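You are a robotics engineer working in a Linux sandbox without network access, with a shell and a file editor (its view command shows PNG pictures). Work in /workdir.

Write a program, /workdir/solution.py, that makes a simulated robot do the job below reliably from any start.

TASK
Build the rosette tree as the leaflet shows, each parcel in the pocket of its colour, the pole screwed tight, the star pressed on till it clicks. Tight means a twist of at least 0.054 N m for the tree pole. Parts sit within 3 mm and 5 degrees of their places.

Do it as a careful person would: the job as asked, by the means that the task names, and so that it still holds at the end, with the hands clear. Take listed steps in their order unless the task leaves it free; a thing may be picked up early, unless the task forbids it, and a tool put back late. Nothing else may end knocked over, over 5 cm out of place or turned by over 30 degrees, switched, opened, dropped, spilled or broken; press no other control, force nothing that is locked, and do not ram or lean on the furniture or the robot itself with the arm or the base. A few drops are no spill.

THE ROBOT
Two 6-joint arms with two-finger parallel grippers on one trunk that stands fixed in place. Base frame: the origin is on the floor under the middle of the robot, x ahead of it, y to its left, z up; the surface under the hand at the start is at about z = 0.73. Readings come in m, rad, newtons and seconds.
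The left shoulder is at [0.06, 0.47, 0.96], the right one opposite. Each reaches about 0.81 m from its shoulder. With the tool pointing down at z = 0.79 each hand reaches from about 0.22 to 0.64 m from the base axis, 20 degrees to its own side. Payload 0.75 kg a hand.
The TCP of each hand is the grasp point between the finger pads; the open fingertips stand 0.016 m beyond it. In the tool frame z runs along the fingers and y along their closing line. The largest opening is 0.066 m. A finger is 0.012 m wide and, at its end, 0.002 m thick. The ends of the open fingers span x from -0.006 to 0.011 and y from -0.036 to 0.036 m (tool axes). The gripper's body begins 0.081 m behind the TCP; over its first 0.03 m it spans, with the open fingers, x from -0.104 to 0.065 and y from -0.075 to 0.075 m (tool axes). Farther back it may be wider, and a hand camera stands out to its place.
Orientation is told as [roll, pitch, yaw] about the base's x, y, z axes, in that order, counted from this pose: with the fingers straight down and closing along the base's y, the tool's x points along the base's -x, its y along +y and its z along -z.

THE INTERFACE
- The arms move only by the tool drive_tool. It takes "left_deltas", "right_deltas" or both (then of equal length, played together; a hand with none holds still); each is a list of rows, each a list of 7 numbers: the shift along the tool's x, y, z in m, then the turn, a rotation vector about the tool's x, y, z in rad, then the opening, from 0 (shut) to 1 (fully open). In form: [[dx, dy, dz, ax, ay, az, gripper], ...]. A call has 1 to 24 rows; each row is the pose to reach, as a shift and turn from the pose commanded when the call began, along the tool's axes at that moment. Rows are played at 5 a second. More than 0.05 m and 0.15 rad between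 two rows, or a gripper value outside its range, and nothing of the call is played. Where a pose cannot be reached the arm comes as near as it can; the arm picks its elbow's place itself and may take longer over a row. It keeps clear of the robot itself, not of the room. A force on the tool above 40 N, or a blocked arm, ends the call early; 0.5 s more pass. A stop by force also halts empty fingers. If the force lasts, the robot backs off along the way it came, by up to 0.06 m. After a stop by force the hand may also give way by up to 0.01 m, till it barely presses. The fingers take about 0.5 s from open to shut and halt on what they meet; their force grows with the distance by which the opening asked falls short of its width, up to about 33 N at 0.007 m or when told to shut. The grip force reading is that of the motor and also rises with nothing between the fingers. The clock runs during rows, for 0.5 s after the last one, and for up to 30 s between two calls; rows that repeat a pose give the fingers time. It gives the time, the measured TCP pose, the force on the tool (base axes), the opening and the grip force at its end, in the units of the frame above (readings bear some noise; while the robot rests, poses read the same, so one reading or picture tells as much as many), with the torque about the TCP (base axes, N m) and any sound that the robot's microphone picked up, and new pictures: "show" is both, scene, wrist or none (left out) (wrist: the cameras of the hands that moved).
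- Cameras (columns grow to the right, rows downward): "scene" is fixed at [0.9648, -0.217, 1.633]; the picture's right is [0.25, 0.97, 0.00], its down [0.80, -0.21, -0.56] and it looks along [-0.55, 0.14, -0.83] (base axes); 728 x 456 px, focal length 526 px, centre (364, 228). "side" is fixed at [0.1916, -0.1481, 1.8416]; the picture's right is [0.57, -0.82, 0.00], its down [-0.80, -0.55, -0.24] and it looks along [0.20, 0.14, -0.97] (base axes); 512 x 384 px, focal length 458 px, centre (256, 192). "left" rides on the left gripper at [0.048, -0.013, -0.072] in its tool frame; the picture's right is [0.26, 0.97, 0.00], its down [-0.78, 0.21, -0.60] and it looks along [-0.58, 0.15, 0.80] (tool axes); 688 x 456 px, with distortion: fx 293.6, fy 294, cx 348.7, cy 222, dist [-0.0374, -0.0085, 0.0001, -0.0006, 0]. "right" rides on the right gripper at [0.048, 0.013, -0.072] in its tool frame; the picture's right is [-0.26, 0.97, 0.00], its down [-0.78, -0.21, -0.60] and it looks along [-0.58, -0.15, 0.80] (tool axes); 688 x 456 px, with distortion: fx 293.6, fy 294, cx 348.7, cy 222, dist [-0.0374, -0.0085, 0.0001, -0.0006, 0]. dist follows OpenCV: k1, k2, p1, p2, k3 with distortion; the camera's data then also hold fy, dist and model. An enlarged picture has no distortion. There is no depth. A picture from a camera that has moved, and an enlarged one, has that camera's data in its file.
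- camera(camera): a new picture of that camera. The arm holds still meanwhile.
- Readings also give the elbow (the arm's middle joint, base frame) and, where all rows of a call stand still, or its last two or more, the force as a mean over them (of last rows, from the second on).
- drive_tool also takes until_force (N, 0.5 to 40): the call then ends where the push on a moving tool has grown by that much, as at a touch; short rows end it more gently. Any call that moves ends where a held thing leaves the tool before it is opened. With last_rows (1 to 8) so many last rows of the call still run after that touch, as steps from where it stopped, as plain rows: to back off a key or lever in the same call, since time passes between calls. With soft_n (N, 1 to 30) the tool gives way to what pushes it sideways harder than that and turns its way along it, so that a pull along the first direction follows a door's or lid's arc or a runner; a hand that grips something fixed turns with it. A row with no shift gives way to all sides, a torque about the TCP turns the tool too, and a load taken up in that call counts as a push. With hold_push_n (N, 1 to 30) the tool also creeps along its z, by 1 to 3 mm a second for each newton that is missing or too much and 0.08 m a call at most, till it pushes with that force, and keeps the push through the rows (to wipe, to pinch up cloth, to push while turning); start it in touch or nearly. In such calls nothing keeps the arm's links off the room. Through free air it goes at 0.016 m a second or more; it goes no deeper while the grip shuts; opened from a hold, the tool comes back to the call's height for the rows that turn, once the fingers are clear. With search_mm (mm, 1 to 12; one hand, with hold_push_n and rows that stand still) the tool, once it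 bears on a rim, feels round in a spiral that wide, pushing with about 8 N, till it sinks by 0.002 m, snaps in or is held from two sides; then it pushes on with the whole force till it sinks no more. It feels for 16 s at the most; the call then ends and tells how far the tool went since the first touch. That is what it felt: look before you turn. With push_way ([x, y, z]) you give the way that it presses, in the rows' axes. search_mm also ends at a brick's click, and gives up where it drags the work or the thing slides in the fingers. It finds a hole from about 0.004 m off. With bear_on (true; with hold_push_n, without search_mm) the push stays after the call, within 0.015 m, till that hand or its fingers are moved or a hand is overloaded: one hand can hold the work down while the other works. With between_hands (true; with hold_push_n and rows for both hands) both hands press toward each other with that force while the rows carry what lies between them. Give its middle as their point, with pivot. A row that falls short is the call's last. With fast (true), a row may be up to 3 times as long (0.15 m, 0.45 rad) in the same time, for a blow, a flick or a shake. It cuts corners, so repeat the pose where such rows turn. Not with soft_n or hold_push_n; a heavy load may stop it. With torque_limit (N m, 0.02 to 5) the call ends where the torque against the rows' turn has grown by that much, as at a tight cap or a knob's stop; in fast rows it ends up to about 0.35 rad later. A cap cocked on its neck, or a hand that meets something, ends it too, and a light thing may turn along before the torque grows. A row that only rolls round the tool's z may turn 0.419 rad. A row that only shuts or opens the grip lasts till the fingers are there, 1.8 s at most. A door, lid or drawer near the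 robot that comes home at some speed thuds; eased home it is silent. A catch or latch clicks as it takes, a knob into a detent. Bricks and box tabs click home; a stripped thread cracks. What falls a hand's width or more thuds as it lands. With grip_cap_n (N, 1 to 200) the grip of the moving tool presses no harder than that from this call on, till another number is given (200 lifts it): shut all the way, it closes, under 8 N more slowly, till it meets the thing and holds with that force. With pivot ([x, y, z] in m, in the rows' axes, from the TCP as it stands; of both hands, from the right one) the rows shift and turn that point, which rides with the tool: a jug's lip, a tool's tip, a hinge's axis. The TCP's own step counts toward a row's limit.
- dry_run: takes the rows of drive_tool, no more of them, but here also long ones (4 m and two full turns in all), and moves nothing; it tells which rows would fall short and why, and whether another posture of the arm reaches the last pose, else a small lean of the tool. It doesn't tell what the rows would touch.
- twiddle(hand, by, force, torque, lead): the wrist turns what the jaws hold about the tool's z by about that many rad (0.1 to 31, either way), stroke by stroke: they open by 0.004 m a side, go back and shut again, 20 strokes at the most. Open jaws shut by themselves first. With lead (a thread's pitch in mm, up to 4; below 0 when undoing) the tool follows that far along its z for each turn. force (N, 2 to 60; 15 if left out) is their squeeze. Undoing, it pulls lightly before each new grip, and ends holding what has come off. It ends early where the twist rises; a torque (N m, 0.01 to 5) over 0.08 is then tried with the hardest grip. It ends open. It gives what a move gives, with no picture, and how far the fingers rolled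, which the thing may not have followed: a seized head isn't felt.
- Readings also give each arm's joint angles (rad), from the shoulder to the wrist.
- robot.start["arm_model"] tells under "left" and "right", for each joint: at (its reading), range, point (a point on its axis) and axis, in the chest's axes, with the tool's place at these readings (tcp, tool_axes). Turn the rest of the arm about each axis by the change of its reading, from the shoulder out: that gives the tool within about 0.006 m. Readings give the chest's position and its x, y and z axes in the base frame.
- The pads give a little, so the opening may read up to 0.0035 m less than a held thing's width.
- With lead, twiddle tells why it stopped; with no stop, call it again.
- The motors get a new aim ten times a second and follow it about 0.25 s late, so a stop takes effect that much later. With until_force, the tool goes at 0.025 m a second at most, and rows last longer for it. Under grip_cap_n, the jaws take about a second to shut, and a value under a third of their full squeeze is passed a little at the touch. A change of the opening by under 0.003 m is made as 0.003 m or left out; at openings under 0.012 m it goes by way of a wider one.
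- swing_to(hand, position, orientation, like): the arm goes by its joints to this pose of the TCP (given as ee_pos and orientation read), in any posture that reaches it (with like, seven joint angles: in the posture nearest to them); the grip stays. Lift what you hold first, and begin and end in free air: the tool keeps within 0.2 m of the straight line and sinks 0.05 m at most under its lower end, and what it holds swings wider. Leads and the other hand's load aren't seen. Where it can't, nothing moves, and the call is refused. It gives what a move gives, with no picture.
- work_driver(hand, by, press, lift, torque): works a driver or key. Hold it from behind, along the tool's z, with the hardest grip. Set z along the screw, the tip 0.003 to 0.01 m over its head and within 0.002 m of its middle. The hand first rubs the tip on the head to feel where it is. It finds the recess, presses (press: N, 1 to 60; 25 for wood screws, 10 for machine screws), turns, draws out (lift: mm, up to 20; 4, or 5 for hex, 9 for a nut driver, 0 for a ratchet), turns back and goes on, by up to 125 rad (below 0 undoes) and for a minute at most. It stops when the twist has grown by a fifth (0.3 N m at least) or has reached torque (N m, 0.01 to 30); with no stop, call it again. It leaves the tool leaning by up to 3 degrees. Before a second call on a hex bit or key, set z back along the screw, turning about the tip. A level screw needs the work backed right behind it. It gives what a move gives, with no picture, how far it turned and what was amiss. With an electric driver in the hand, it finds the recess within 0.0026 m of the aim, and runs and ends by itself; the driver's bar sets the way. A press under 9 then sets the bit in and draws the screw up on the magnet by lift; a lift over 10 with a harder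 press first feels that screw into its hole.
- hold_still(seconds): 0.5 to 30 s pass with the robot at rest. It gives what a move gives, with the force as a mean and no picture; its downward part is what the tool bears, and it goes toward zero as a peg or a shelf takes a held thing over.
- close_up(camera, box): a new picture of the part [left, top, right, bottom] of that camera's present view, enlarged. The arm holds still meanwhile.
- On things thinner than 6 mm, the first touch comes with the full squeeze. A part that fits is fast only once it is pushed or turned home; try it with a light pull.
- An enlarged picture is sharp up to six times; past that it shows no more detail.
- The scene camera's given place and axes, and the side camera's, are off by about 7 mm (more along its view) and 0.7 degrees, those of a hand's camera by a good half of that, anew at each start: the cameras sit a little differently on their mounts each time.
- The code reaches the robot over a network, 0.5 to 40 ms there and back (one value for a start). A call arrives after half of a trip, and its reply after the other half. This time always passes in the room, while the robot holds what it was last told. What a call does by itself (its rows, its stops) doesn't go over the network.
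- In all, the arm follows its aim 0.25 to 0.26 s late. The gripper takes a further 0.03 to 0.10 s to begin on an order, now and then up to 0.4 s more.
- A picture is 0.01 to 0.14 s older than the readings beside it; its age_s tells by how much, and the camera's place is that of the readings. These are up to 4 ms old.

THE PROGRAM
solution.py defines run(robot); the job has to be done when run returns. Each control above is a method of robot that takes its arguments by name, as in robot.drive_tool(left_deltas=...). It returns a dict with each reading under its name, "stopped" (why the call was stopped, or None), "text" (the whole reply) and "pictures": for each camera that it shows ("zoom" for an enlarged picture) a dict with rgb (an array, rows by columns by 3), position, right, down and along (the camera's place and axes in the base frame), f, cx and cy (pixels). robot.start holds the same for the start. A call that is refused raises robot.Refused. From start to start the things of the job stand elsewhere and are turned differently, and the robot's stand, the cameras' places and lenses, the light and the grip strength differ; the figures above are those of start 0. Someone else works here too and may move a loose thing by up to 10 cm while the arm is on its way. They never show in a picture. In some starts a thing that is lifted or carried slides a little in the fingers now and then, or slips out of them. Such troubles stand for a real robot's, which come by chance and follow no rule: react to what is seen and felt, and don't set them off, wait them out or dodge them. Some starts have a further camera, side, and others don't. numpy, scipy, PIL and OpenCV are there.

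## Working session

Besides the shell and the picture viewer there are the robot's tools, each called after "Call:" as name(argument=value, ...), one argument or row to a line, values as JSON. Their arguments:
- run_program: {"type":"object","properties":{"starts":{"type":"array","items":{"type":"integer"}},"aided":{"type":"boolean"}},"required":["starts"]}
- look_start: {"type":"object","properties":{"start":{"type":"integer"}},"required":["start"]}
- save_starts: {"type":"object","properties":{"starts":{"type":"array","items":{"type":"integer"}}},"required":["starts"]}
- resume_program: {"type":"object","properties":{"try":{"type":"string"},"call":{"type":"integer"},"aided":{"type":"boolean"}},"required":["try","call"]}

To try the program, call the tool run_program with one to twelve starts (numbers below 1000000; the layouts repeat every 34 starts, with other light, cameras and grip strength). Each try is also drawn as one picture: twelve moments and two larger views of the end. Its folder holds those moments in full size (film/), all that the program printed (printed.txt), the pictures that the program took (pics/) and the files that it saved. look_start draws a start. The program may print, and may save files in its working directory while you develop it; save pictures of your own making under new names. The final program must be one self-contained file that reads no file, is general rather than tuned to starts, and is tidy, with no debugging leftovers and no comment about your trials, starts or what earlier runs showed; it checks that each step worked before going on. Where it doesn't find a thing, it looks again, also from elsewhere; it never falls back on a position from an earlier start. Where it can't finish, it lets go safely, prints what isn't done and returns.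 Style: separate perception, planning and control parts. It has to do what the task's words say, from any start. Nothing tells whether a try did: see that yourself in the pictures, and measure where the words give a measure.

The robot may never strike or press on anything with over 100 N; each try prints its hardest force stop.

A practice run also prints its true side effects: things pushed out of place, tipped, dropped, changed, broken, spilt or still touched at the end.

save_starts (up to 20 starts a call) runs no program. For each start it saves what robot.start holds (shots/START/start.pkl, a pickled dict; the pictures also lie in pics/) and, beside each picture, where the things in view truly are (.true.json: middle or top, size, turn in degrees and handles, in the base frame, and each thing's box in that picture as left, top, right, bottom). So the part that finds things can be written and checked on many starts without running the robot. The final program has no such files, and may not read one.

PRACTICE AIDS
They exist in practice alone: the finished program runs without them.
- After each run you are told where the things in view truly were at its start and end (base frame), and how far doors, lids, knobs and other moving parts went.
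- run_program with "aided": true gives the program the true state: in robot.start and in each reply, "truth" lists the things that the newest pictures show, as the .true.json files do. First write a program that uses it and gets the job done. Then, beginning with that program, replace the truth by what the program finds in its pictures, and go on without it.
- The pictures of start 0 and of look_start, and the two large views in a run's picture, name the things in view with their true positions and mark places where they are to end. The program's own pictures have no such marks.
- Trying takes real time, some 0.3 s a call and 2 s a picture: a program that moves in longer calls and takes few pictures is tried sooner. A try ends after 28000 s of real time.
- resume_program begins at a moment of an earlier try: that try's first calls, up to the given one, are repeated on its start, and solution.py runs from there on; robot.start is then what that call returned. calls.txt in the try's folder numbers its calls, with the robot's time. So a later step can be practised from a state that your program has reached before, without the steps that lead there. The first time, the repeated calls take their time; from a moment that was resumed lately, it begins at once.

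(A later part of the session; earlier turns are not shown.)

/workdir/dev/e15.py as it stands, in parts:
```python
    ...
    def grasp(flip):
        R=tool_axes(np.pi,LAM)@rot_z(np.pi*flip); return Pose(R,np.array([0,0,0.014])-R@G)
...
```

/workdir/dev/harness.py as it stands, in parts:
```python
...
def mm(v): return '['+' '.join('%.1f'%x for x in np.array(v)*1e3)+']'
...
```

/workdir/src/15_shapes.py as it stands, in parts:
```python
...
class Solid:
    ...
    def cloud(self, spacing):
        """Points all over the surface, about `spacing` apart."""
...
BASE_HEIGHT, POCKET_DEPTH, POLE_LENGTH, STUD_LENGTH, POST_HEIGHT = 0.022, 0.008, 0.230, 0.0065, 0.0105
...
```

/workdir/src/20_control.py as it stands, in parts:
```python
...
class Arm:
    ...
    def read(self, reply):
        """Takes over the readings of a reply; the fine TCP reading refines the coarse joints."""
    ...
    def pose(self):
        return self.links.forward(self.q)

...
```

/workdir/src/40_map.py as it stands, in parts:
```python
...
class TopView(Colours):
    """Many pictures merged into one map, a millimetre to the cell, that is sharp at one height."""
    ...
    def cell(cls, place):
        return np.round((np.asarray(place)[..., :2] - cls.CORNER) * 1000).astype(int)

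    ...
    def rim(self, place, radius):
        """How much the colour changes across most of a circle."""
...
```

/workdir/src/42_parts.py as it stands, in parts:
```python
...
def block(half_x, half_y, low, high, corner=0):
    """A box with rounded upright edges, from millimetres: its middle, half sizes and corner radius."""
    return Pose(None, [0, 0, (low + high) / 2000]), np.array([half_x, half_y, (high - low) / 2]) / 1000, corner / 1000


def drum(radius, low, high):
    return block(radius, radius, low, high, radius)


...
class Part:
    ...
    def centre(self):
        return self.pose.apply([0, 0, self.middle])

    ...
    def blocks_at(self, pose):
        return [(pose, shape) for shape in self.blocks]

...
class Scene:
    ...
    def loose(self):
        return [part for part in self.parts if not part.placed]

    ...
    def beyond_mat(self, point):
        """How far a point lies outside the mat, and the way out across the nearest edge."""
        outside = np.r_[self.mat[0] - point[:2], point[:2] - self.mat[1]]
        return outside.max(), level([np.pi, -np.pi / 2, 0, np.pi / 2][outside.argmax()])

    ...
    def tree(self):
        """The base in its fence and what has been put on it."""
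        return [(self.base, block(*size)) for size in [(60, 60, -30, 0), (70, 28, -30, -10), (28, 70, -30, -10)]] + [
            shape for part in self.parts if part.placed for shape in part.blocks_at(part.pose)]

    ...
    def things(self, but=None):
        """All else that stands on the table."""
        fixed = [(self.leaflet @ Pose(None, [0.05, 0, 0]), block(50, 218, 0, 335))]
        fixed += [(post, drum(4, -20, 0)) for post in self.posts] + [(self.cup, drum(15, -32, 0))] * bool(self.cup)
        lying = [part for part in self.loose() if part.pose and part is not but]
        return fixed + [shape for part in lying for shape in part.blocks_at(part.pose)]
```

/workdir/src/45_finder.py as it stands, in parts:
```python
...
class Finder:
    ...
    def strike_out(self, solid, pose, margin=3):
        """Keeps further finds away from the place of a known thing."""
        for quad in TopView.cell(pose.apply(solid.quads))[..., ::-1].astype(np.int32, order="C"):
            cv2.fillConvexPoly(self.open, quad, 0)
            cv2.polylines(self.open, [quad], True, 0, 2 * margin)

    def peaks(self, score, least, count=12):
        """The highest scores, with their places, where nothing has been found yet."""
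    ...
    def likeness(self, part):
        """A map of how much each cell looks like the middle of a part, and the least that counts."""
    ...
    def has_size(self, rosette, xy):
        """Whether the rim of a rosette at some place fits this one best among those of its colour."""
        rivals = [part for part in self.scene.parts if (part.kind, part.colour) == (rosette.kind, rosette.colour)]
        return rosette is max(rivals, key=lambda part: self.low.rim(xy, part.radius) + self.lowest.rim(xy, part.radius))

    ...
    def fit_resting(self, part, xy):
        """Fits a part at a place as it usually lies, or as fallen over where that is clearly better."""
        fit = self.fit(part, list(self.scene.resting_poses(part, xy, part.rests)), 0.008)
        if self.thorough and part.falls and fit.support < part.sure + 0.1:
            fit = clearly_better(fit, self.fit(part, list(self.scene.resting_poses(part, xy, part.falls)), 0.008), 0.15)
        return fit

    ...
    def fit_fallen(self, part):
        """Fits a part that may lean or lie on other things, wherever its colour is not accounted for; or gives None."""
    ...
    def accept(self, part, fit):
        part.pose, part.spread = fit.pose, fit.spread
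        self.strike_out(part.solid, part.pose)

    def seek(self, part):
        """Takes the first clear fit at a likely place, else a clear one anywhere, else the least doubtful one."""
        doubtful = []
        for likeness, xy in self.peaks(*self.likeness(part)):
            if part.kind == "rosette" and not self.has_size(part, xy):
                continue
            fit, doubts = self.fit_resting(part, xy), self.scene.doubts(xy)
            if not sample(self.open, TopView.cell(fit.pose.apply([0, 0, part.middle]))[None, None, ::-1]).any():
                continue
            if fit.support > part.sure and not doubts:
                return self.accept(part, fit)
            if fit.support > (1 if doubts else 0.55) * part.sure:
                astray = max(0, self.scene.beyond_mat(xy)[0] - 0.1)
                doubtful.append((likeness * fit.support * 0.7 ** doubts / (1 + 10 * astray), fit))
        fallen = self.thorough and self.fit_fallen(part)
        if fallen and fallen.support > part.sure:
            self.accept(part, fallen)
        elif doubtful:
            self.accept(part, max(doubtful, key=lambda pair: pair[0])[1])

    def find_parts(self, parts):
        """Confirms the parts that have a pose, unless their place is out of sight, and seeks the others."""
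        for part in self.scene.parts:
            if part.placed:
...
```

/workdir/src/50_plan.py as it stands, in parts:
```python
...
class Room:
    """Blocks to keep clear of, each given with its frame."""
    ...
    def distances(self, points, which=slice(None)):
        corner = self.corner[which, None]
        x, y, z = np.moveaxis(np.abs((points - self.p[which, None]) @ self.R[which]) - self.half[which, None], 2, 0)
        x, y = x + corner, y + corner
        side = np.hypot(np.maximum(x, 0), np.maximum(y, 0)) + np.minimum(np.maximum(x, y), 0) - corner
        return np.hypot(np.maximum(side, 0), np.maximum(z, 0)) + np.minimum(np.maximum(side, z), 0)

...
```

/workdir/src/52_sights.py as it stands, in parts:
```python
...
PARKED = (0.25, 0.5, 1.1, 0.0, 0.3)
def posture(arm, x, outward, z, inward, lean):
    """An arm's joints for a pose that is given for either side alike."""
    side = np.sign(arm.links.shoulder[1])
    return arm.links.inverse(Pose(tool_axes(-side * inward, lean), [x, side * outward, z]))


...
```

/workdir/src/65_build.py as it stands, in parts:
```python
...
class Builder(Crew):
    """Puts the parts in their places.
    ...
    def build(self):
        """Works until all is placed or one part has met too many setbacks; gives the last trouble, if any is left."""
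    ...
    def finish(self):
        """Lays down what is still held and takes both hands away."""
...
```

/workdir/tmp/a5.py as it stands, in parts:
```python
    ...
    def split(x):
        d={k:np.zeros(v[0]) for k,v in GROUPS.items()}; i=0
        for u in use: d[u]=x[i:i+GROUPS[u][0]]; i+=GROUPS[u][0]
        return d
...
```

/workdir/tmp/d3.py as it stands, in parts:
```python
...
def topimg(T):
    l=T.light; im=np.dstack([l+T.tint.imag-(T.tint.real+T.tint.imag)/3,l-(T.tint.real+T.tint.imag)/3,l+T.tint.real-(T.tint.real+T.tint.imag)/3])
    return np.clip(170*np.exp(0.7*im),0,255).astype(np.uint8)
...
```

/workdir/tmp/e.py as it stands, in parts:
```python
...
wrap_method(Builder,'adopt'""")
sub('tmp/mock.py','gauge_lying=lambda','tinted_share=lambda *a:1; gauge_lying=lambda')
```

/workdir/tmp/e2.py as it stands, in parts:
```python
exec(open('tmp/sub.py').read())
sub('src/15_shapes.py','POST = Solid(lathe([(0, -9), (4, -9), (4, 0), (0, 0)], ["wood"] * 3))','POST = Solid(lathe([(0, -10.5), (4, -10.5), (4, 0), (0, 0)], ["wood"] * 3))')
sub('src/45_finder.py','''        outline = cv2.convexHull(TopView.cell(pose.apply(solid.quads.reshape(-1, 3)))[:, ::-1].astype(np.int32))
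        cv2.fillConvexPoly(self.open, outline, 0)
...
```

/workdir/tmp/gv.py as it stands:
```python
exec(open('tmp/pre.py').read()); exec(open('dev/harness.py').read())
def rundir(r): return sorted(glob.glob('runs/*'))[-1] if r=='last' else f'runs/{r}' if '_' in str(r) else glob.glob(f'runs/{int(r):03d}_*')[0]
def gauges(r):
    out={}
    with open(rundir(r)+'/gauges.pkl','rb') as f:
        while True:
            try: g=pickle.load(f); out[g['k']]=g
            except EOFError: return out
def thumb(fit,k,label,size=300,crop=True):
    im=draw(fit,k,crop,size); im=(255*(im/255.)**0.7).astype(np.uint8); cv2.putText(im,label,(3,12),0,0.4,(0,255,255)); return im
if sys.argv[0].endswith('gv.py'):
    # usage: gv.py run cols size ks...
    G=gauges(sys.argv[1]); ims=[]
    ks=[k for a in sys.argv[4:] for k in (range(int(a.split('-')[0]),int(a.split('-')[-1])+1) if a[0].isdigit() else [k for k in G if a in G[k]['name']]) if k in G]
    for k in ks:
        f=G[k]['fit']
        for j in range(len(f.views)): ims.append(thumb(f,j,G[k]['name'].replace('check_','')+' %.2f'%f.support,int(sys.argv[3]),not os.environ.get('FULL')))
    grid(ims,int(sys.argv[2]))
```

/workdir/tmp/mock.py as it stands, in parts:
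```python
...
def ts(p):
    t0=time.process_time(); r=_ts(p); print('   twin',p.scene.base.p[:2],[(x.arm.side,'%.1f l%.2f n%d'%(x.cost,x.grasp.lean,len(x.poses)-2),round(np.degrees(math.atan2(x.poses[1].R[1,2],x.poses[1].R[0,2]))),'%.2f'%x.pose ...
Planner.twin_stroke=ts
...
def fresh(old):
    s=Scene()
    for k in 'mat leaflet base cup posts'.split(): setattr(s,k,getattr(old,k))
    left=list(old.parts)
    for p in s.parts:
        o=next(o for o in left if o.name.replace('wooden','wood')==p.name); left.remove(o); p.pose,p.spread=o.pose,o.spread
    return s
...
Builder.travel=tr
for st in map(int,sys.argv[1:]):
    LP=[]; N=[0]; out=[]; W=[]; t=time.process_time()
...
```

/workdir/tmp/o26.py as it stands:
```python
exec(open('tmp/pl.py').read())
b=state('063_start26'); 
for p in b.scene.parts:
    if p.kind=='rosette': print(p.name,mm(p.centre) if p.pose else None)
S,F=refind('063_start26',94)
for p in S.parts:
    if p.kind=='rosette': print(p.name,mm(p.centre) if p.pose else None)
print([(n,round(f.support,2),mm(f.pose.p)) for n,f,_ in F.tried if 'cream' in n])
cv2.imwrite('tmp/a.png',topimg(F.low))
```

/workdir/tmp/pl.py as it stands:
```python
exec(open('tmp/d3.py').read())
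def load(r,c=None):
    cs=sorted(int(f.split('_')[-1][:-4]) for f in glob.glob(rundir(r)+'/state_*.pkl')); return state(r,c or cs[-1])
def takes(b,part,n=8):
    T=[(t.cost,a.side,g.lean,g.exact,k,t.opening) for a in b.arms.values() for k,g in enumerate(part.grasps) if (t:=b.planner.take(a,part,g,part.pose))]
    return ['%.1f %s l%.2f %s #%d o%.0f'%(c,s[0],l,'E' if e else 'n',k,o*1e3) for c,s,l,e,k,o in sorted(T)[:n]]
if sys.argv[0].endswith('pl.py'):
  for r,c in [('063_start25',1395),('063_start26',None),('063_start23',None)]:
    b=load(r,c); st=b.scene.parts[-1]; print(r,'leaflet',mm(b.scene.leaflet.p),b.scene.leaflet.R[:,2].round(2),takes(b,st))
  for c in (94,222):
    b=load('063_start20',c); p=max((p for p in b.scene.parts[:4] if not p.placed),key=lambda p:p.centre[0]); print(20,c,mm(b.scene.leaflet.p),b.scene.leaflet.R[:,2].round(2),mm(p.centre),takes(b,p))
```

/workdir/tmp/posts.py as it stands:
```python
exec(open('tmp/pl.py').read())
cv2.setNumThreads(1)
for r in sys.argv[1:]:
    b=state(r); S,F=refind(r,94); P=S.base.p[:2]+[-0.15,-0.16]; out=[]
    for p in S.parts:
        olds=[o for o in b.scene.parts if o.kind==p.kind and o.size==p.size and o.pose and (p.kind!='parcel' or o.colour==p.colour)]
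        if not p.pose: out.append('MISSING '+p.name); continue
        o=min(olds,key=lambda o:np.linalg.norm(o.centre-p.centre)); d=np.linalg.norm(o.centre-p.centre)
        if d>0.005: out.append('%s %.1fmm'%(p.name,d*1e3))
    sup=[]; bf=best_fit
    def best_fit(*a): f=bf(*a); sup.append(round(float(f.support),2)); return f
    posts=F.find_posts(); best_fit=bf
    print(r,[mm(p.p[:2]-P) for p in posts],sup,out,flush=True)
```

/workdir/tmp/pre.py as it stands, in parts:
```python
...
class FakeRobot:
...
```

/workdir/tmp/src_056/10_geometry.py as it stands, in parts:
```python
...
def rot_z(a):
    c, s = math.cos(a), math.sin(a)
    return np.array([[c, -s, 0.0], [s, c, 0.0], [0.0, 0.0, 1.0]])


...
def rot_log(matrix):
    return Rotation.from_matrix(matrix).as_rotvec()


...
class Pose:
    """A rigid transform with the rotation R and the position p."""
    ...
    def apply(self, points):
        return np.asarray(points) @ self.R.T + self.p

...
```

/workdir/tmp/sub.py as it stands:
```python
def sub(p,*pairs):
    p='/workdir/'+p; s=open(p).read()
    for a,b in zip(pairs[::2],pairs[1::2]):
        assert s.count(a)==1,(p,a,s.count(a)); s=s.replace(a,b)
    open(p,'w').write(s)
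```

```bash
cd /workdir && cat >> tmp/o26.py <<'E'
p=[p for p in S.parts if p.name.startswith('little')][0]
F.open=(F.lowest.seen&F.high.seen).astype(np.uint8)
for q in S.parts[:S.parts.index(p)]:
    if q.kind in('parcel','rosette'): F.strike_out(q.solid,q.pose)
L,least=F.likeness(p); print([(mm(xy),round(float(s),2),F.has_size(p,xy)) for s,xy in F.peaks(L,0.05,8)],least)
for xy in ([.2807,.3855],[.281,.386],[.280,.385],[.282,.385]):
  xy=np.array(xy); print(L[tuple(TopView.cell(xy))],[(q.size,round(F.low.rim(xy,q.radius),3),round(F.lowest.rim(xy,q.radius),3)) for q in S.parts if q.kind=='rosette' and q.colour=='cream'])
print(F.fit_resting(p,np.array([.2807,.3855])).support)
im=topimg(F.low); im[F.open==0]//=2
cv2.imwrite('tmp/a.png',im)
E
OMP_NUM_THREADS=1 python3 tmp/o26.py | tail -6; cat src/40_map.py
```

```text
[('[517.0 -686.0]', 0.7, True), ('[431.0 14.0]', 0.7, True), ('[283.0 388.0]', 0.69, True), ('[508.0 -340.0]', 0.66, True), ('[501.0 -315.0]', 0.65, True), ('[180.0 218.0]', 0.61, True), ('[626.0 -184.0]', 0.61, True), ('[161.0 -105.0]', 0.6, False)] 0.35
0.4122429 [('huge', np.float32(0.007), np.float32(0.007)), ('medium', np.float32(0.025), np.float32(0.025)), ('little', np.float32(0.078), np.float32(0.092))]
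0.4122429 [('huge', np.float32(0.007), np.float32(0.007)), ('medium', np.float32(0.025), np.float32(0.025)), ('little', np.float32(0.078), np.float32(0.092))]
0.3251413 [('huge', np.float32(0.007), np.float32(0.008)), ('medium', np.float32(0.024), np.float32(0.025)), ('little', np.float32(0.08), np.float32(0.08))]
0.343018 [('huge', np.float32(0.007), np.float32(0.007)), ('medium', np.float32(0.02), np.float32(0.02)), ('little', np.float32(0.083), np.float32(0.095))]
0.657020526373571
# =============================================================================================
# Perception: colours on and over the table
# =============================================================================================

def colour_cast(views):
    """One camera's colour cast, as logarithms, from the grey mat that fills the table's middle."""
    middle = np.stack(np.meshgrid(np.linspace(0.35, 0.6, 40), np.linspace(-0.25, 0.1, 60), MAT), -1)[:, :, 0]
    colours = []
    for view in views:
        pixels = view.project(middle)
        colours.append(sample(view.rgb, pixels)[sample(clear_share(view), pixels) > 127])
    colours = np.log(np.concatenate(colours) + 6.0)
    return np.median(colours - colours[:, 1:2], 0).astype(np.float32)


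def margins(view, screens):
    """How far each pixel is from the picture's border and from some screens."""
    clear = np.pad(np.ones((view.size[1] - 2, view.size[0] - 2), np.uint8), 1)
    for solid, pose in screens:
        quads = pose.apply(solid.quads)
        ahead = ((quads - view.pose.p) @ view.pose.R[:, 2] > 0.005).all(1)
        for quad in view.project(quads[ahead]):
            cv2.fillConvexPoly(clear, quad.astype(np.int32), 0)
    return cv2.distanceTransform(clear, cv2.DIST_L2, 3)


def clear_share(view, screens=()):
    """An image that fades from 255 to 0 towards the picture's border and towards what screens it."""
    return np.uint8(255 * np.clip((margins(view, [*view.screens, *screens]) - 4) / 40, 0, 1) ** 2)


def kernel(radius, inner=-1):
    """Offsets, as complex numbers, and weights that average over a disc or a ring of cells."""
    steps = np.arange(-int(radius), int(radius) + 1)
    offsets = steps[:, None] + 1j * steps
    within = (abs(offsets) <= radius) & (abs(offsets) > inner)
    return offsets, (within / within.sum()).astype(np.float32)


def mean_within(image, radius, inner=-1):
    return cv2.filter2D(image, -1, kernel(radius, inner)[1])


def closed(share):
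    """A share of some colour with narrow gaps, such as ribbons, filled in."""
    return cv2.morphologyEx(share, cv2.MORPH_CLOSE, np.ones((7, 7)))


def logarithms(view, grey):
    """A picture's colours as logarithms, counted from those of the mat."""
    return cv2.LUT(view.rgb, np.float32(np.log(np.arange(256) + 6)[None, :, None] - grey))


class Colours:
    """An image of such logarithms. `tint` has red over green as its real and blue over green as its imaginary part."""

    TINTS = {"red": 0.8 + 0.08j, "blue": -0.27 + 0.46j, "green": -0.6 - 0.3j, "gold": 0.27 - 0.9j,
             "brown": 0.31 - 0.28j, "wood": 0.15 - 0.21j, "cream": 0.11 - 0.2j}
    SHADES = {"brown": (-0.3, -0.7), "cream": (-0.65, -0.45)}

    def __init__(self, image):
        red, green, blue = np.moveaxis(image, -1, 0)
        self.light, self.tint = (red + green + blue) / 3, red - green + 1j * (blue - green)

    def hue(self, colour):
        """How much of each cell has the tint of a colour."""
        relative = self.tint / np.complex64(self.TINTS[colour])
        return np.clip(relative.real, 0, 1) * np.exp(-(np.angle(relative) / 0.45) ** 2)

    def share(self, colour):
        """How much of each cell has a colour; some of those begin at one brightness and are full at another."""
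        begin, full = self.SHADES.get(colour, (-10, -9))
        return self.hue(colour) * np.clip((self.light - begin) / (full - begin), 0, 1)


class TopView(Colours):
    """Many pictures merged into one map, a millimetre to the cell, that is sharp at one height."""

    CORNER, SHAPE, COARSE = np.array([0.14, -0.70]), (720, 1280), 8

    def __init__(self, layers, height):
        """Each layer is a view with its clear share and the logarithm of the mat's colour in it."""
        rows, columns = (np.arange(0, n, self.COARSE) + (self.COARSE - 1) / 2 for n in self.SHAPE)
        xy = self.place(np.stack(np.meshgrid(rows, columns, indexing="ij"), -1))
        points = np.concatenate([xy, np.full(xy.shape[:2] + (1,), height)], -1)
        colours, total = np.zeros(self.SHAPE + (3,), np.float32), np.full(self.SHAPE, 1e-4, np.float32)
        for view, clear, grey in layers:
            rays = points - view.pose.p
            distance = np.linalg.norm(rays, axis=2)
            pixels = self.fine(view.project(points))
            weight = sample(clear, pixels) * self.fine((rays[..., 2] / distance) ** 6 / distance ** 3 / 255)
            colours += sample(logarithms(view, grey), pixels) * weight[..., None]
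            total += weight
        super().__init__(colours / total[..., None])
        self.seen = total > 0.01

    def fine(self, grid):
        return cv2.resize(grid.astype(np.float32), self.SHAPE[::-1])

    @classmethod
    def place(cls, cell):
        return cls.CORNER + np.asarray(cell) / 1000

    @classmethod
    def cell(cls, place):
        return np.round((np.asarray(place)[..., :2] - cls.CORNER) * 1000).astype(int)

    def holes(self):
        """How much each cell looks like the dark bore of a light hub."""
        return np.clip(mean_within(self.light, 10, 7) - mean_within(self.light, 4), 0, 0.4)

    def rim(self, place, radius):
        """How much the colour changes across most of a circle."""
        angles = np.arange(180).reshape(18, 10) * np.pi / 90
        circle = np.stack([np.sin(angles), np.cos(angles)], -1)
        layers = self.light / 3, self.tint.real.copy(), self.tint.imag.copy()
        inner, outer = (np.array([sample(layer, self.cell(place)[::-1] + (1000 * radius + offset) * circle).mean(1)
                                  for layer in layers]) for offset in (-6, 6))
        return np.median(np.linalg.norm(inner - outer, axis=0))

    def spokes(self, radius, inner):
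        """How well the brightness in a ring round each cell runs in straight lines to that cell."""
        light = cv2.GaussianBlur(self.light, (0, 0), 0.8)
        slope = (cv2.Sobel(light, -1, 0, 1) + 1j * cv2.Sobel(light, -1, 1, 0)) ** 2
        grain = cv2.GaussianBlur(np.dstack([slope.real, slope.imag, abs(slope)]), (0, 0), 1.5)
        offsets, weights = kernel(radius, inner)
        across = -np.exp(2j * np.angle(offsets)) * weights
        return sum(cv2.filter2D(grain[..., k] / (grain[..., 2] + 0.004), -1, part.astype(np.float32))
                   for k, part in enumerate((across.real, across.imag)))


class Hull:
    """For each cell of the space over the table, the share of the pictures that show a colour there."""

    CORNER, CELL, CLIMBERS = np.array([0.2, -0.58, 0.72]), 0.0035, 4000

    def __init__(self, layers, colour, known, top):
        """The colour of some `known` things, each a solid with its pose, does not count."""
        shape = 160, 330, int((top - self.CORNER[2]) / self.CELL)
        points = self.CORNER + self.CELL * np.moveaxis(np.indices(shape), 0, -1).reshape(shape[0], -1, 3)
        votes, total = 0, 1
        for view, _, grey in layers:
            share = closed(Colours(logarithms(view, grey)).share(colour) * (margins(view, known) > 3))
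            pixels = view.project(points)
            weight = sample(clear_share(view), pixels) / np.float32(255)
            votes, total = votes + weight * sample(share, pixels), total + weight
        self.votes = (votes / total).reshape(shape)

    def at(self, points):
        cells = np.moveaxis(points - self.CORNER, -1, 0) / self.CELL
        return map_coordinates(self.votes, cells, order=1, mode="nearest")

    def likely_poses(self, solid, rotations, room, rng):
        """Poses in which the colour ends at a solid's upright walls: by places, each with its score, best first.

        Many of them climb there by random steps, from places that stand out and from about some rotations.
        They are neither within anything in the room nor far from all of it.
        """
        points, normals = solid.scatter(120, rng)
        middle, extent = points.mean(0), np.ptp(points, axis=0).max() / 2
        shells = points - middle + np.array([-0.003, 0.004])[:, None, None] * normals

        def score(turns, places):
            back = turns.inv().as_matrix()
            inner, outer = self.at(shells[:, None] @ back + places[:, None])
            return np.average(inner - outer, axis=1, weights=(1.001 - (back[..., 2] @ normals.T) ** 2) ** 2)

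        def possible(places, least):
            gaps = room.distances(places).min(0)
            return (gaps > least) & (gaps < extent + 0.015)

        odds = np.maximum(self.votes - uniform_filter(self.votes, 9), 0).ravel().astype(float) ** 3
        cells = np.unravel_index(rng.choice(len(odds), 8 * self.CLIMBERS, p=odds / odds.sum()), self.votes.shape)
        places = self.CORNER + self.CELL * np.transpose(cells)
        places = places[possible(places, 0.003)][:self.CLIMBERS]
        tilts = Rotation.from_rotvec(rng.normal(size=places.shape) * [1, 1, 0] * min(0.3, 0.01 / extent))
        turns = tilts * Rotation.from_matrix(rng.choice(rotations, len(places)))
        scores = score(turns, places)
        for step in np.geomspace(0.012, 0.0007, 50):
            shifts, swings = rng.normal(size=(2, *places.shape)) * step * rng.random((2, len(places), 1))
            tried = Rotation.from_rotvec(swings / max(extent, 0.04)) * turns, places + shifts
            better = (new := score(*tried)) > scores
            turns[better], places[better], scores[better] = tried[0][better], tried[1][better], new[better]
        order = np.argsort(-scores)
        order = order[possible(places[order], 0.005)]
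        while len(order):
            near = np.linalg.norm(places[order] - places[order[0]], axis=1) < 0.015
            yield scores[order[0]], [Pose(turns[k].as_matrix(), places[k]) @ Pose(None, -middle) for k in order[near]]
            order = order[~near]
```

View /workdir/tmp/a.png

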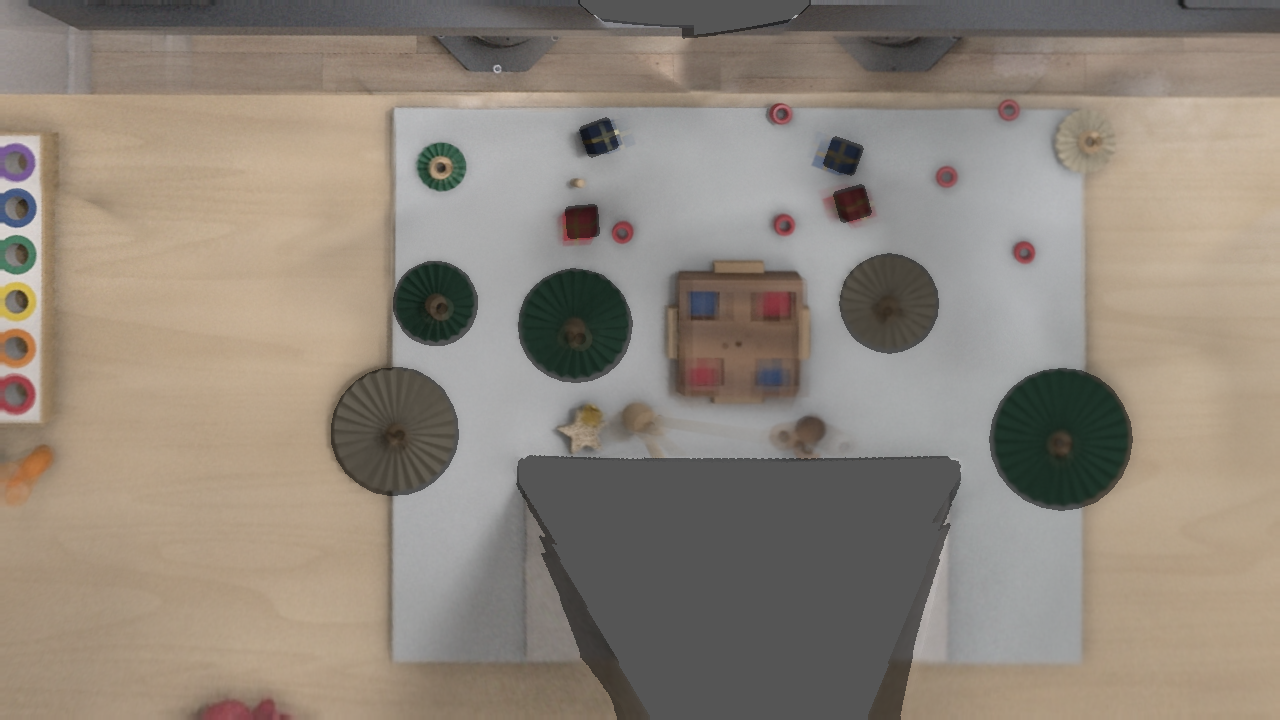

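```bash
cd /workdir && cat tmp/reg.py | head -30; cat > tmp/e3.py <<'E'
exec(open('tmp/sub.py').read())
sub('src/45_finder.py','''        """Takes the first clear fit at a likely place, else a clear one anywhere, else the least doubtful one."""
        doubtful = []
''','''        """Takes the best clear fit at a likely place, else a clear one anywhere, else the least doubtful one."""
        rated = []
''','''            if fit.support > part.sure and not doubts:
                return self.accept(part, fit)
            if fit.support > (1 if doubts else 0.55) * part.sure:
                astray = max(0, self.scene.beyond_mat(xy)[0] - 0.1)
                doubtful.append((likeness * fit.support * 0.7 ** doubts / (1 + 10 * astray), fit))
        fallen = self.thorough and self.fit_fallen(part)
        if fallen and fallen.support > part.sure:
            self.accept(part, fallen)
        elif doubtful:
            self.accept(part, max(doubtful, key=lambda pair: pair[0])[1])
''','''            astray = max(0, self.scene.beyond_mat(xy)[0] - 0.1)
            clear = fit.support > part.sure + astray and not doubts
            if fit.support > (1 if doubts else 0.55) * part.sure:
                rated.append((clear, likeness * fit.support * 0.7 ** doubts / (1 + 10 * astray), fit))
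            if clear and fit.support > 0.5:
                break
        clear, _, fit = max(rated, key=lambda entry: entry[:2], default=(False, 0, None))
        fallen = self.thorough and not clear and self.fit_fallen(part)
        if fit := fallen if fallen and fallen.support > part.sure else fit:
            self.accept(part, fit)
''')
E
python3 tmp/e3.py && dev/build.sh dev/harness.py && ls -d runs/*/ | while read d; do [ -f $d/survey_94.pkl ] && basename $d; done | tr '\n' ' '; df -h /workdir | tail -1
```

```text
exec(open('tmp/d3.py').read())
for r in sys.argv[1:]:
    b=state(r); t=time.time(); S,F=refind(r,94); out=[]
    for p in S.parts:
        olds=[o for o in b.scene.parts if o.kind==p.kind and o.size==p.size and o.pose and (p.kind!='parcel' or o.colour==p.colour)]
        if not p.pose: out.append('MISSING '+p.name); continue
        o=min(olds,key=lambda o:np.linalg.norm(o.centre-p.centre)); d=np.linalg.norm(o.centre-p.centre); a=np.degrees(angle_between(o.pose.R[:,2],p.pose.R[:,2]))
        if d>0.002 or a>3: out.append('%s %.1fmm %.0fdeg'%(p.name,d*1e3,a))
    print(r,'%.0fs'%(time.time()-t),bool(S.cup),out,flush=True)
032_start0 036_start0 040_start1 040_start4 040_start5 040_start6 041_start1 041_start10 041_start11 041_start12 041_start2 041_start3 041_start4 041_start5 041_start6 041_start7 041_start8 041_start9 042_start1 042_start18 042_start2 042_start4 042_start5 042_start6 042_start7 042_start9 043_start1 043_start4 043_start5 043_start6 043_start7 043_start9 048_start1 048_start10 048_start11 048_start12 048_start13 048_start14 048_start36 048_start39 048_start52 048_start6 049_start1 049_start12 049_start14 049_start52 054_start18 054_start4 054_start6 054_start7 055_start70 055_start71 055_start73 055_start76 055_start77 055_start81 055_start83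 055_start84 055_start85 055_start87 056_start104 056_start107 056_start110 056_start113 060_start138 060_start145 060_start150 060_start153 061_start140 061_start147 061_start152 061_start154 063_start20 063_start21 063_start22 063_start23 063_start24 063_start25 063_start26 063_start27 063_start28 063_start29 /dev/vda        252G   23G   59G  28% /
```

```bash
cd /workdir && sed -i 's/b=state(r); S,F=refind(r,94); P=/b=state(r); S,F=refind(r,94); assert b.scene.base; P=/' tmp/posts.py && (OMP_NUM_THREADS=1 timeout 1500 python3 tmp/posts.py 063_start2{0,1,2,3,4,5,6,7,8,9} 060_start138 061_start140 061_start147 055_start{70,71,73,76,77,81,83,84,85,87} > tmp/o1.txt 2>&1 &) ; cat > tmp/lay2.py <<'E'
exec(open('tmp/d3.py').read())
L=pickle.load(open('tmp/layouts.pkl','rb'))
for k,s in sorted(L.items()):
    B=s.base.p; f=lambda p:'%d,%d'%tuple(((p-B)[:2]*1e3).round())
    st=s.parts[-1]
    print(k,'base',(B[:2]*1e3).round(),'yaw %.0f'%np.degrees(rot_log(s.base.R)[2]),'mat',((s.mat-B[:2])*1e3).round().astype(int).tolist(),'leaf',f(s.leaflet.p),'cup',f(s.cup.p) if s.cup else None,'trunk',f(s.parts[5].centre),'star',f(st.centre),'%.1f'%st.pose.R[2,2],'post',[f(p.p) for p in s.posts])
E
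python3 tmp/lay2.py; python3 tmp/lay.py > /dev/null
```

```text
0 base [525. -59.] yaw 0 mat [[-226, -345], [324, 347]] leaf 135,0 cup 86,-101 trunk 93,175 star 32,-158 -0.1 post ['-150,-161']
1 base [ 471. -108.] yaw 1 mat [[-227, -344], [327, 348]] leaf 134,6 cup 86,-101 trunk 103,127 star 65,-194 -0.1 post ['-149,-161']
2 base [524.  -9.] yaw 0 mat [[-227, -345], [323, 345]] leaf 136,1 cup 85,-100 trunk 105,197 star -112,-165 -0.1 post []
3 base [523.  -8.] yaw 0 mat [[-227, -345], [323, 345]] leaf 137,3 cup 86,-101 trunk 46,146 star -181,-139 -0.1 post ['-149,-160']
4 base [ 472. -160.] yaw -1 mat [[-225, -342], [324, 346]] leaf 138,0 cup 85,-101 trunk 161,277 star -198,-168 -0.1 post []
5 base [472. -65.] yaw -1 mat [[-227, -346], [330, 346]] leaf 136,0 cup 84,-102 trunk 96,62 star -211,-92 -0.1 post ['-153,-158']
6 base [ 526. -155.] yaw 0 mat [[-226, -340], [323, 348]] leaf 136,3 cup 87,-100 trunk 98,104 star -214,-194 -0.1 post ['-148,-161']
7 base [ 524. -210.] yaw 0 mat [[-226, -341], [326, 347]] leaf 135,1 cup 85,-100 trunk 95,62 star -216,-60 -0.1 post ['-149,-160']
8 base [522.  -7.] yaw 0 mat [[-226, -343], [323, 346]] leaf 135,4 cup 86,-102 trunk 53,142 star -105,-206 -0.1 post ['-149,-161']
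9 base [478. -56.] yaw 0 mat [[-225, -345], [331, 345]] leaf 133,2 cup 87,-99 trunk 54,109 star -188,-141 -0.2 post ['-149,-160']
10 base [471. -58.] yaw -0 mat [[-226, -345], [327, 346]] leaf 135,2 cup 86,-100 trunk 45,95 star -201,-104 -0.1 post ['-151,-160']
11 base [520.  -9.] yaw -0 mat [[-227, -346], [328, 345]] leaf 134,2 cup 85,-99 trunk 40,125 star -186,-140 -0.2 post []
12 base [ 522. -113.] yaw -0 mat [[-227, -346], [332, 346]] leaf 132,0 cup 84,-102 trunk 88,161 star -131,-141 -0.1 post ['-152,-159']
13 base [ 525. -106.] yaw 0 mat [[-226, -344], [327, 348]] leaf 134,7 cup 86,-100 trunk 65,191 star -150,-219 -0.1 post ['-149,-160']
14 base [525. -12.] yaw -0 mat [[-226, -345], [330, 345]] leaf 134,0 cup 85,-101 trunk 69,132 star -137,-201 -0.1 post ['-151,-158']
15 base [520. -59.] yaw -0 mat [[-227, -345], [328, 345]] leaf 134,0 cup 87,-97 trunk 78,139 star -110,-168 -0.1 post ['-150,-159']
16 base [480. -58.] yaw 0 mat [[-226, -345], [327, 345]] leaf 136,2 cup 86,-100 trunk 86,100 star 67,-140 -0.1 post ['-149,-159']
17 base [ 520. -115.] yaw -1 mat [[-226, -345], [331, 346]] leaf 134,0 cup 85,-101 trunk 83,164 star -174,-163 -0.1 post ['-152,-157']
18 base [567.  36.] yaw -0 mat [[-230, -345], [292, 347]] leaf 134,0 cup 85,-101 trunk 54,110 star -111,-197 -0.1 post ['-151,-159']
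19 base [521. -10.] yaw -0 mat [[-227, -345], [323, 344]] leaf 137,1 cup 85,-102 trunk 73,148 star -128,-123 -0.1 post ['-151,-159']
20 base [526.  -7.] yaw 0 mat [[-227, -346], [325, 345]] leaf 135,4 cup 86,-100 trunk 63,106 star -149,-128 -0.1 post ['-150,-159']
21 base [520. -10.] yaw 0 mat [[-227, -345], [328, 345]] leaf 134,0 cup 86,-100 trunk 81,133 star -113,-121 -0.1 post ['-149,-160']
22 base [523. -11.] yaw -0 mat [[-226, -346], [330, 344]] leaf 133,-1 cup 85,-101 trunk 52,151 star -177,-146 -0.1 post ['-151,-159']
23 base [518.  -9.] yaw 0 mat [[-227, -344], [328, 345]] leaf 133,1 cup 86,-100 trunk 85,159 star -149,-161 1.0 post []
24 base [523.  -8.] yaw 0 mat [[-226, -344], [325, 345]] leaf 136,5 cup 86,-100 trunk 42,169 star -187,-52 -0.1 post ['-149,-160']
25 base [574.  -8.] yaw 0 mat [[-227, -345], [286, 346]] leaf 133,4 cup 87,-100 trunk 66,393 star -130,-163 -0.1 post ['-149,-160']
26 base [472.  38.] yaw -0 mat [[-226, -345], [330, 345]] leaf 133,0 cup 86,-101 trunk 97,73 star 82,-149 -0.1 post ['-150,-160']
27 base [524. -12.] yaw -0 mat [[-227, -345], [326, 347]] leaf 134,2 cup 86,-100 trunk 44,128 star -128,-123 -0.2 post ['-150,-158']
28 base [530.  -4.] yaw 1 mat [[-227, -344], [330, 346]] leaf 133,3 cup 86,-99 trunk 43,113 star -106,-17 -0.1 post ['-149,-161']
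29 base [573. -10.] yaw -0 mat [[-228, -344], [286, 347]] leaf 132,1 cup 86,-100 trunk 64,166 star -176,-134 -0.1 post ['-150,-159']
```

View /workdir/tmp/a.png

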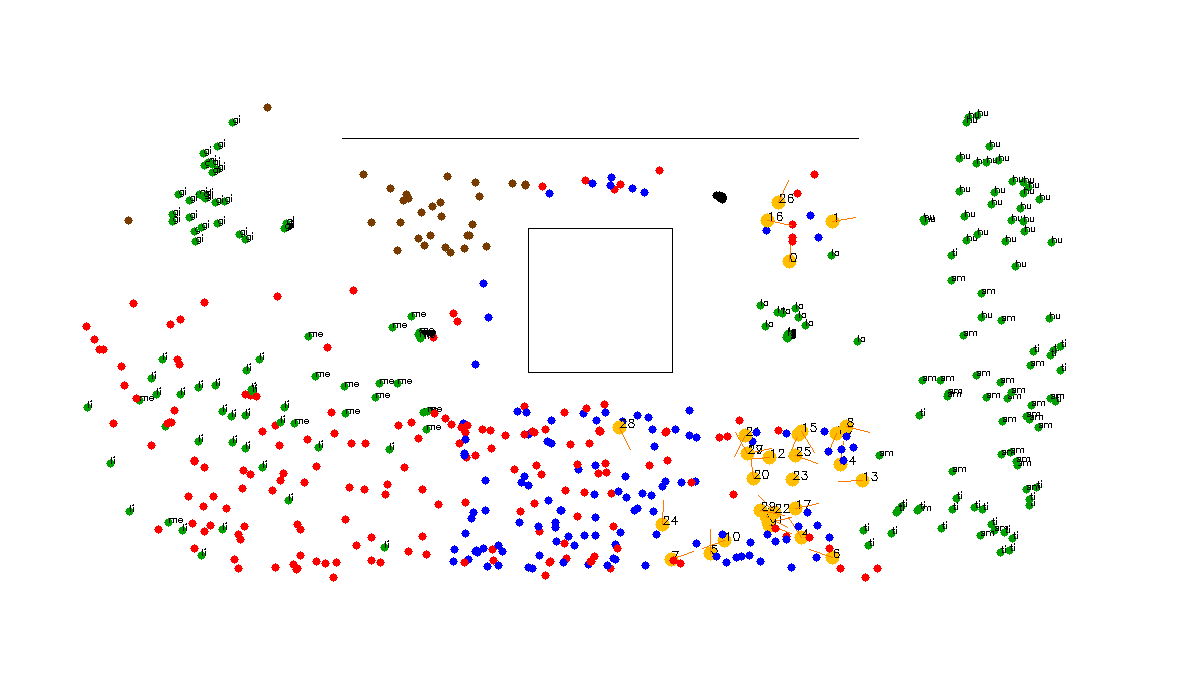

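```bash
cd /workdir && python3 - <<'E'
s=open('tmp/mock.py').read()
head=s[:s.index("for st in map(int,sys.argv[1:]):")]
head=head.replace("; print('   twin',p.scene.base.p[:2],[(x.arm.side,'%.1f l%.2f n%d'%(x.cost,x.grasp.lean,len(x.poses)-2),round(np.degrees(math.atan2(x.poses[1].R[1,2],x.poses[1].R[0,2]))),'%.2f'%x.poses[1].p[2]) for x in r],'%.1fs'%(time.process_time()-t0)); return r","; out.extend(['T:onehand']*(not r)); return r")
tail='''
L=pickle.load(open('tmp/layouts.pkl','rb'))
def layout(k):
    s=fresh(L[k])
    s.posts=[Pose(None,np.r_[s.base.p[:2]+[-0.15,-0.16],s.mat_top+POST_HEIGHT])] if k!=23 else [Pose(None,np.r_[s.parts[-1].centre[:2],s.mat_top+POST_HEIGHT])]
    return s
def pts(p): return p.pose.apply(p.solid.cloud(0.004))
def awkward(seed):
    rng=np.random.default_rng(seed); k=rng.choice(sorted(L)); s=layout(k); B=s.base.p
    s.posts=[Pose(None,np.r_[B[:2]+[-0.15,-0.16],s.mat_top+POST_HEIGHT])]
    small=[p for p in s.parts if p.kind in('parcel','bead','star','trunk')]
    for p in small: p.pose=None
    for p in sorted(small,key=lambda p:['trunk','star','parcel','bead'].index(p.kind)):
        pool=np.array([(o.centre-t.base.p)[:2] for t in L.values() for o in t.parts if o.kind==p.kind or (p.kind!='trunk' and o.kind in('parcel','bead','star') and (o.centre-t.base.p)[0]>0 and (p.kind!='star' or (o.centre-t.base.p)[1]<-0.12))])
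        w=np.where(pool[:,0]>0,1.5,1.0)
        for _ in range(500):
            xy=B[:2]+pool[rng.choice(len(pool),p=w/w.sum())]+rng.normal(0,0.008,2)
            if xy[0]>0.665 or s.beyond_mat(xy)[0]>-0.012 and p.kind!='trunk' or xy[0]<0.25: continue
            R,h=p.rests[0]; R=rot_z(rng.uniform(0,7))@R
            p.pose=Pose(R,np.r_[xy,s.mat_top+h]-R[:,2]*p.middle); p.spread=[.003]*6
            if p.kind=='star' and rng.random()<0.08:
                p.pose=Pose(rot_z(rng.uniform(0,7)),np.r_[s.posts[0].p[:2],s.mat_top]); break
            P=pts(p); P[:,2]=s.mat_top+0.005
            others=[(s.base,block(70,70,-30,0))]+s.things(p)
            posts=Room([(q,drum(4,-20,0)) for q in s.posts]).distances(P).min()
            rest=Room([(f,sh) for f,sh in others if not any(f is q for q in s.posts)]).distances(P).min()
            if rest>GAP and posts>(0.001 if p.kind=='star' else GAP): break
        else: raise RuntimeError
    return k,s
GAP=0.011
def play(name,scene):
    global b,LP,N,out,W,WF
    LP=[]; N=[0]; out=[]; W=[]; WF=[]; t=time.process_time()
    b=Builder(FakeRobot(0)); b.scene=b.planner.scene=scene
    for a in b.arms.values(): a.motor=posture(a,*PARKED); a.reply={'stopped':None,a.side+'_grasp_force':0}
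    b.SETBACKS=4
    try: b.build(); b.finish()
    except KeyboardInterrupt: pass
    left=len(b.scene.loose())
    if left: pickle.dump((b,),open(f'tmp/fail_{name}.pkl','wb'))
    print(name,'base',(scene.base.p[:2]*1e3).round(),'left',left,'cpu %.0f'%(time.process_time()-t),' '.join(o for o in out if o[0]=='T' or o[-1]=='*' or float(o.split(':')[1][1:])>6),flush=True)
if sys.argv[0].endswith('mock2.py'):
  import io
  _print=print
  def print(*a,**k):
    if not str(a[0]).startswith('Setback'): _print(*a,**k)
  for a in sys.argv[1:]:
    play(a,layout(int(a[1:])) if a[0]=='L' else awkward(int(a[1:]))[1])
'''
open('tmp/mock2.py','w').write(head+tail)
E
cat > tmp/gaps.py <<'E'
exec(open('tmp/mock2.py').read())
G=collections.defaultdict(list)
for k in L:
    s=layout(k)
    for p in s.parts:
        if p.kind in('parcel','bead','star','trunk'):
            P=pts(p); P[:,2]=s.mat_top+0.005
            for name,bl in [('base',s.tree()),('leaf',s.things()[:1]),('cup',[(s.cup,drum(15,-32,0))]),('post',[(q,drum(4,-20,0)) for q in s.posts])]+[(o.kind,o.blocks_at(o.pose)) for o in s.parts if o is not p and o.kind!='pole']:
                G[p.kind,name].append(Room(bl).distances(P).min())
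for k,v in sorted(G.items()): print(k,(np.sort(v)[:6]*1e3).round().astype(int))
E
OMP_NUM_THREADS=1 python3 tmp/gaps.py; OMP_NUM_THREADS=1 timeout 550 python3 tmp/mock2.py L20 L23 L25 L26; cat tmp/o1.txt
```

```text
('bead', 'base') [ 7 10 11 13 15 18]
('bead', 'bead') [17 17 27 27 27 28]
('bead', 'cup') [32 39 40 45 46 55]
('bead', 'leaf') [16 23 24 26 30 31]
('bead', 'parcel') [14 15 15 16 16 18]
('bead', 'post') [26 28 28 33 35 35]
('bead', 'rosette') [13 18 18 19 20 22]
('bead', 'star') [16 22 22 23 32 34]
('bead', 'trunk') [32 51 63 79 81 89]
('parcel', 'base') [5 5 5 7 7 8]
('parcel', 'bead') [14 15 15 15 16 17]
('parcel', 'cup') [14 35 41 41 58 60]
('parcel', 'leaf') [16 21 22 23 29 33]
('parcel', 'parcel') [16 16 16 17 19 19]
('parcel', 'post') [12 16 21 22 23 24]
('parcel', 'rosette') [16 17 19 21 22 23]
('parcel', 'star') [ 7  8 10 21 22 22]
('parcel', 'trunk') [ 26  32  48  59  88 122]
('star', 'base') [25 50 66 67 73 73]
('star', 'bead') [16 22 22 23 26 28]
('star', 'cup') [ 19  19  30  69 160 172]
('star', 'leaf') [ 13  45  54  60 223 225]
('star', 'parcel') [ 7  9 10 22 22 25]
('star', 'post') [-4  1  2  2  3  5]
('star', 'rosette') [-1 13 16 18 23 24]
('star', 'trunk') [175 195 218 252 268 271]
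('trunk', 'base') [17 22 23 27 33 33]
('trunk', 'bead') [32 51 63 79 81 88]
('trunk', 'cup') [134 137 146 171 172 176]
('trunk', 'leaf') [17 17 24 24 27 27]
('trunk', 'parcel') [ 26  32  48  59  88 121]
('trunk', 'post') [303 314 315 317 320 321]
('trunk', 'rosette') [16 17 19 21 24 26]
('trunk', 'star') [174 194 218 248 265 270]
L20 base [526.  -7.] left 0 cpu 72 redp:R25*
L23 base [518.  -9.] left 0 cpu 65 gols:R9*
L25 base [574.  -8.] left 0 cpu 71 blup:L8 gols:R7*
L26 base [472.  38.] left 0 cpu 74 gols:R9*
063_start20 ['[-0.2 1.0]'] [0.8, 0.36, 0.25, 0.33, 0.21, 0.23, 0.29, 0.2, 0.35, 0.28, 0.34, 0.18] []
063_start21 ['[0.0 1.1]'] [0.83, 0.24, 0.16, 0.2, 0.34, 0.39, 0.45, 0.36, 0.17, 0.51, 0.38, 0.43] []
063_start22 ['[-0.8 1.1]'] [0.9, 0.24, 0.07, 0.24, 0.12, 0.4, 0.18, 0.25, 0.14, 0.27, 0.37, 0.37] []
063_start23 [] [0.29, 0.38, 0.4, 0.34, 0.41, 0.24, 0.31, 0.22, 0.25, 0.08, 0.16, 0.46] ['MISSING gold star']
063_start24 ['[1.7 -0.5]'] [0.82, 0.38, 0.22, 0.4, 0.24, 0.44, 0.22, 0.23, 0.5, 0.33, 0.32, 0.31] []
063_start25 ['[0.8 -0.4]'] [0.91, 0.22, 0.08, 0.32, 0.33, 0.43, 0.42, 0.07, 0.46, 0.32, 0.18, 0.33] []
063_start26 ['[-0.2 0.2]'] [0.74, 0.38, 0.51, 0.4, 0.42, 0.38, 0.13, 0.26, 0.32, 0.34, 0.36, 0.34] []
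063_start27 ['[0.2 1.2]'] [0.87, 0.2, 0.4, 0.35, 0.54, 0.26, 0.35, 0.25, 0.38, 0.23, 0.34, 0.29] []
063_start28 ['[1.7 -1.3]'] [0.84, 0.17, 0.42, 0.35, 0.29, 0.26, 0.26, 0.15, 0.52, 0.42, 0.07, 0.46] []
063_start29 ['[0.1 0.7]', '[32.1 262.7]'] [0.88, 0.22, 0.85, 0.37, 0.27, 0.13, 0.48, 0.39, 0.41, 0.26, 0.41, 0.37] []
060_start138 ['[0.5 -1.0]'] [0.8, 0.32, 0.39, 0.36, 0.26, 0.43, 0.39, 0.28, 0.19, 0.38, 0.19, 0.32] []
061_start140 ['[-1.7 1.4]'] [0.62, 0.37, 0.48, 0.33, 0.49, 0.48, 0.35, 0.15, 0.22, 0.37, 0.57, 0.4] []
061_start147 ['[-0.5 1.2]'] [0.66, 0.21, 0.33, 0.43, 0.36, 0.15, 0.28, 0.3, 0.29, 0.21, 0.28, 0.07] []
055_start70 ['[0.4 -0.4]'] [0.8, 0.42, 0.35, 0.27, 0.27, 0.38, 0.37, 0.09, 0.5, 0.23, 0.17, 0.16] []
055_start71 ['[0.8 -0.4]'] [0.83, 0.43, 0.46, 0.41, 0.33, 0.44, 0.2, 0.25, 0.2, 0.32, 0.34, 0.29] []
055_start73 ['[-2.6 2.3]'] [0.74, 0.38, 0.15, 0.07, 0.31, 0.19, 0.41, 0.41, 0.27, 0.36, 0.35, 0.3] []
055_start76 ['[1.3 -0.3]'] [0.71, 0.39, 0.39, 0.26, 0.29, 0.32, 0.47, 0.39, 0.37, 0.17, 0.35, 0.38] []
055_start77 ['[0.4 -0.1]'] [0.86, 0.25, 0.19, 0.03, 0.2, 0.34, 0.43, 0.29, 0.36, 0.21, 0.23, 0.34] []
055_start81 ['[1.6 -0.2]'] [0.92, 0.48, 0.25, 0.44, 0.29, 0.26, 0.45, 0.38, 0.29, 0.08, 0.21, 0.11] []
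055_start83 ['[-0.1 0.6]'] [0.91, 0.2, 0.3, 0.42, 0.24, 0.28, 0.24, 0.06, 0.38, 0.4, 0.21, 0.1] []
055_start84 ['[0.1 -0.0]'] [0.83, 0.36, 0.37, 0.37, 0.25, 0.35, 0.3, 0.29, 0.56, 0.35, 0.43, 0.13] []
055_start85 ['[-2.7 2.2]'] [0.82, 0.22, 0.44, 0.24, 0.22, 0.31, 0.19, 0.24, 0.32, 0.13, 0.51, 0.46] []
055_start87 ['[-1.2 0.5]'] [0.87, 0.38, 0.3, 0.39, 0.09, 0.19, 0.27, 0.2, 0.45, 0.45, 0.26, 0.23] []
```

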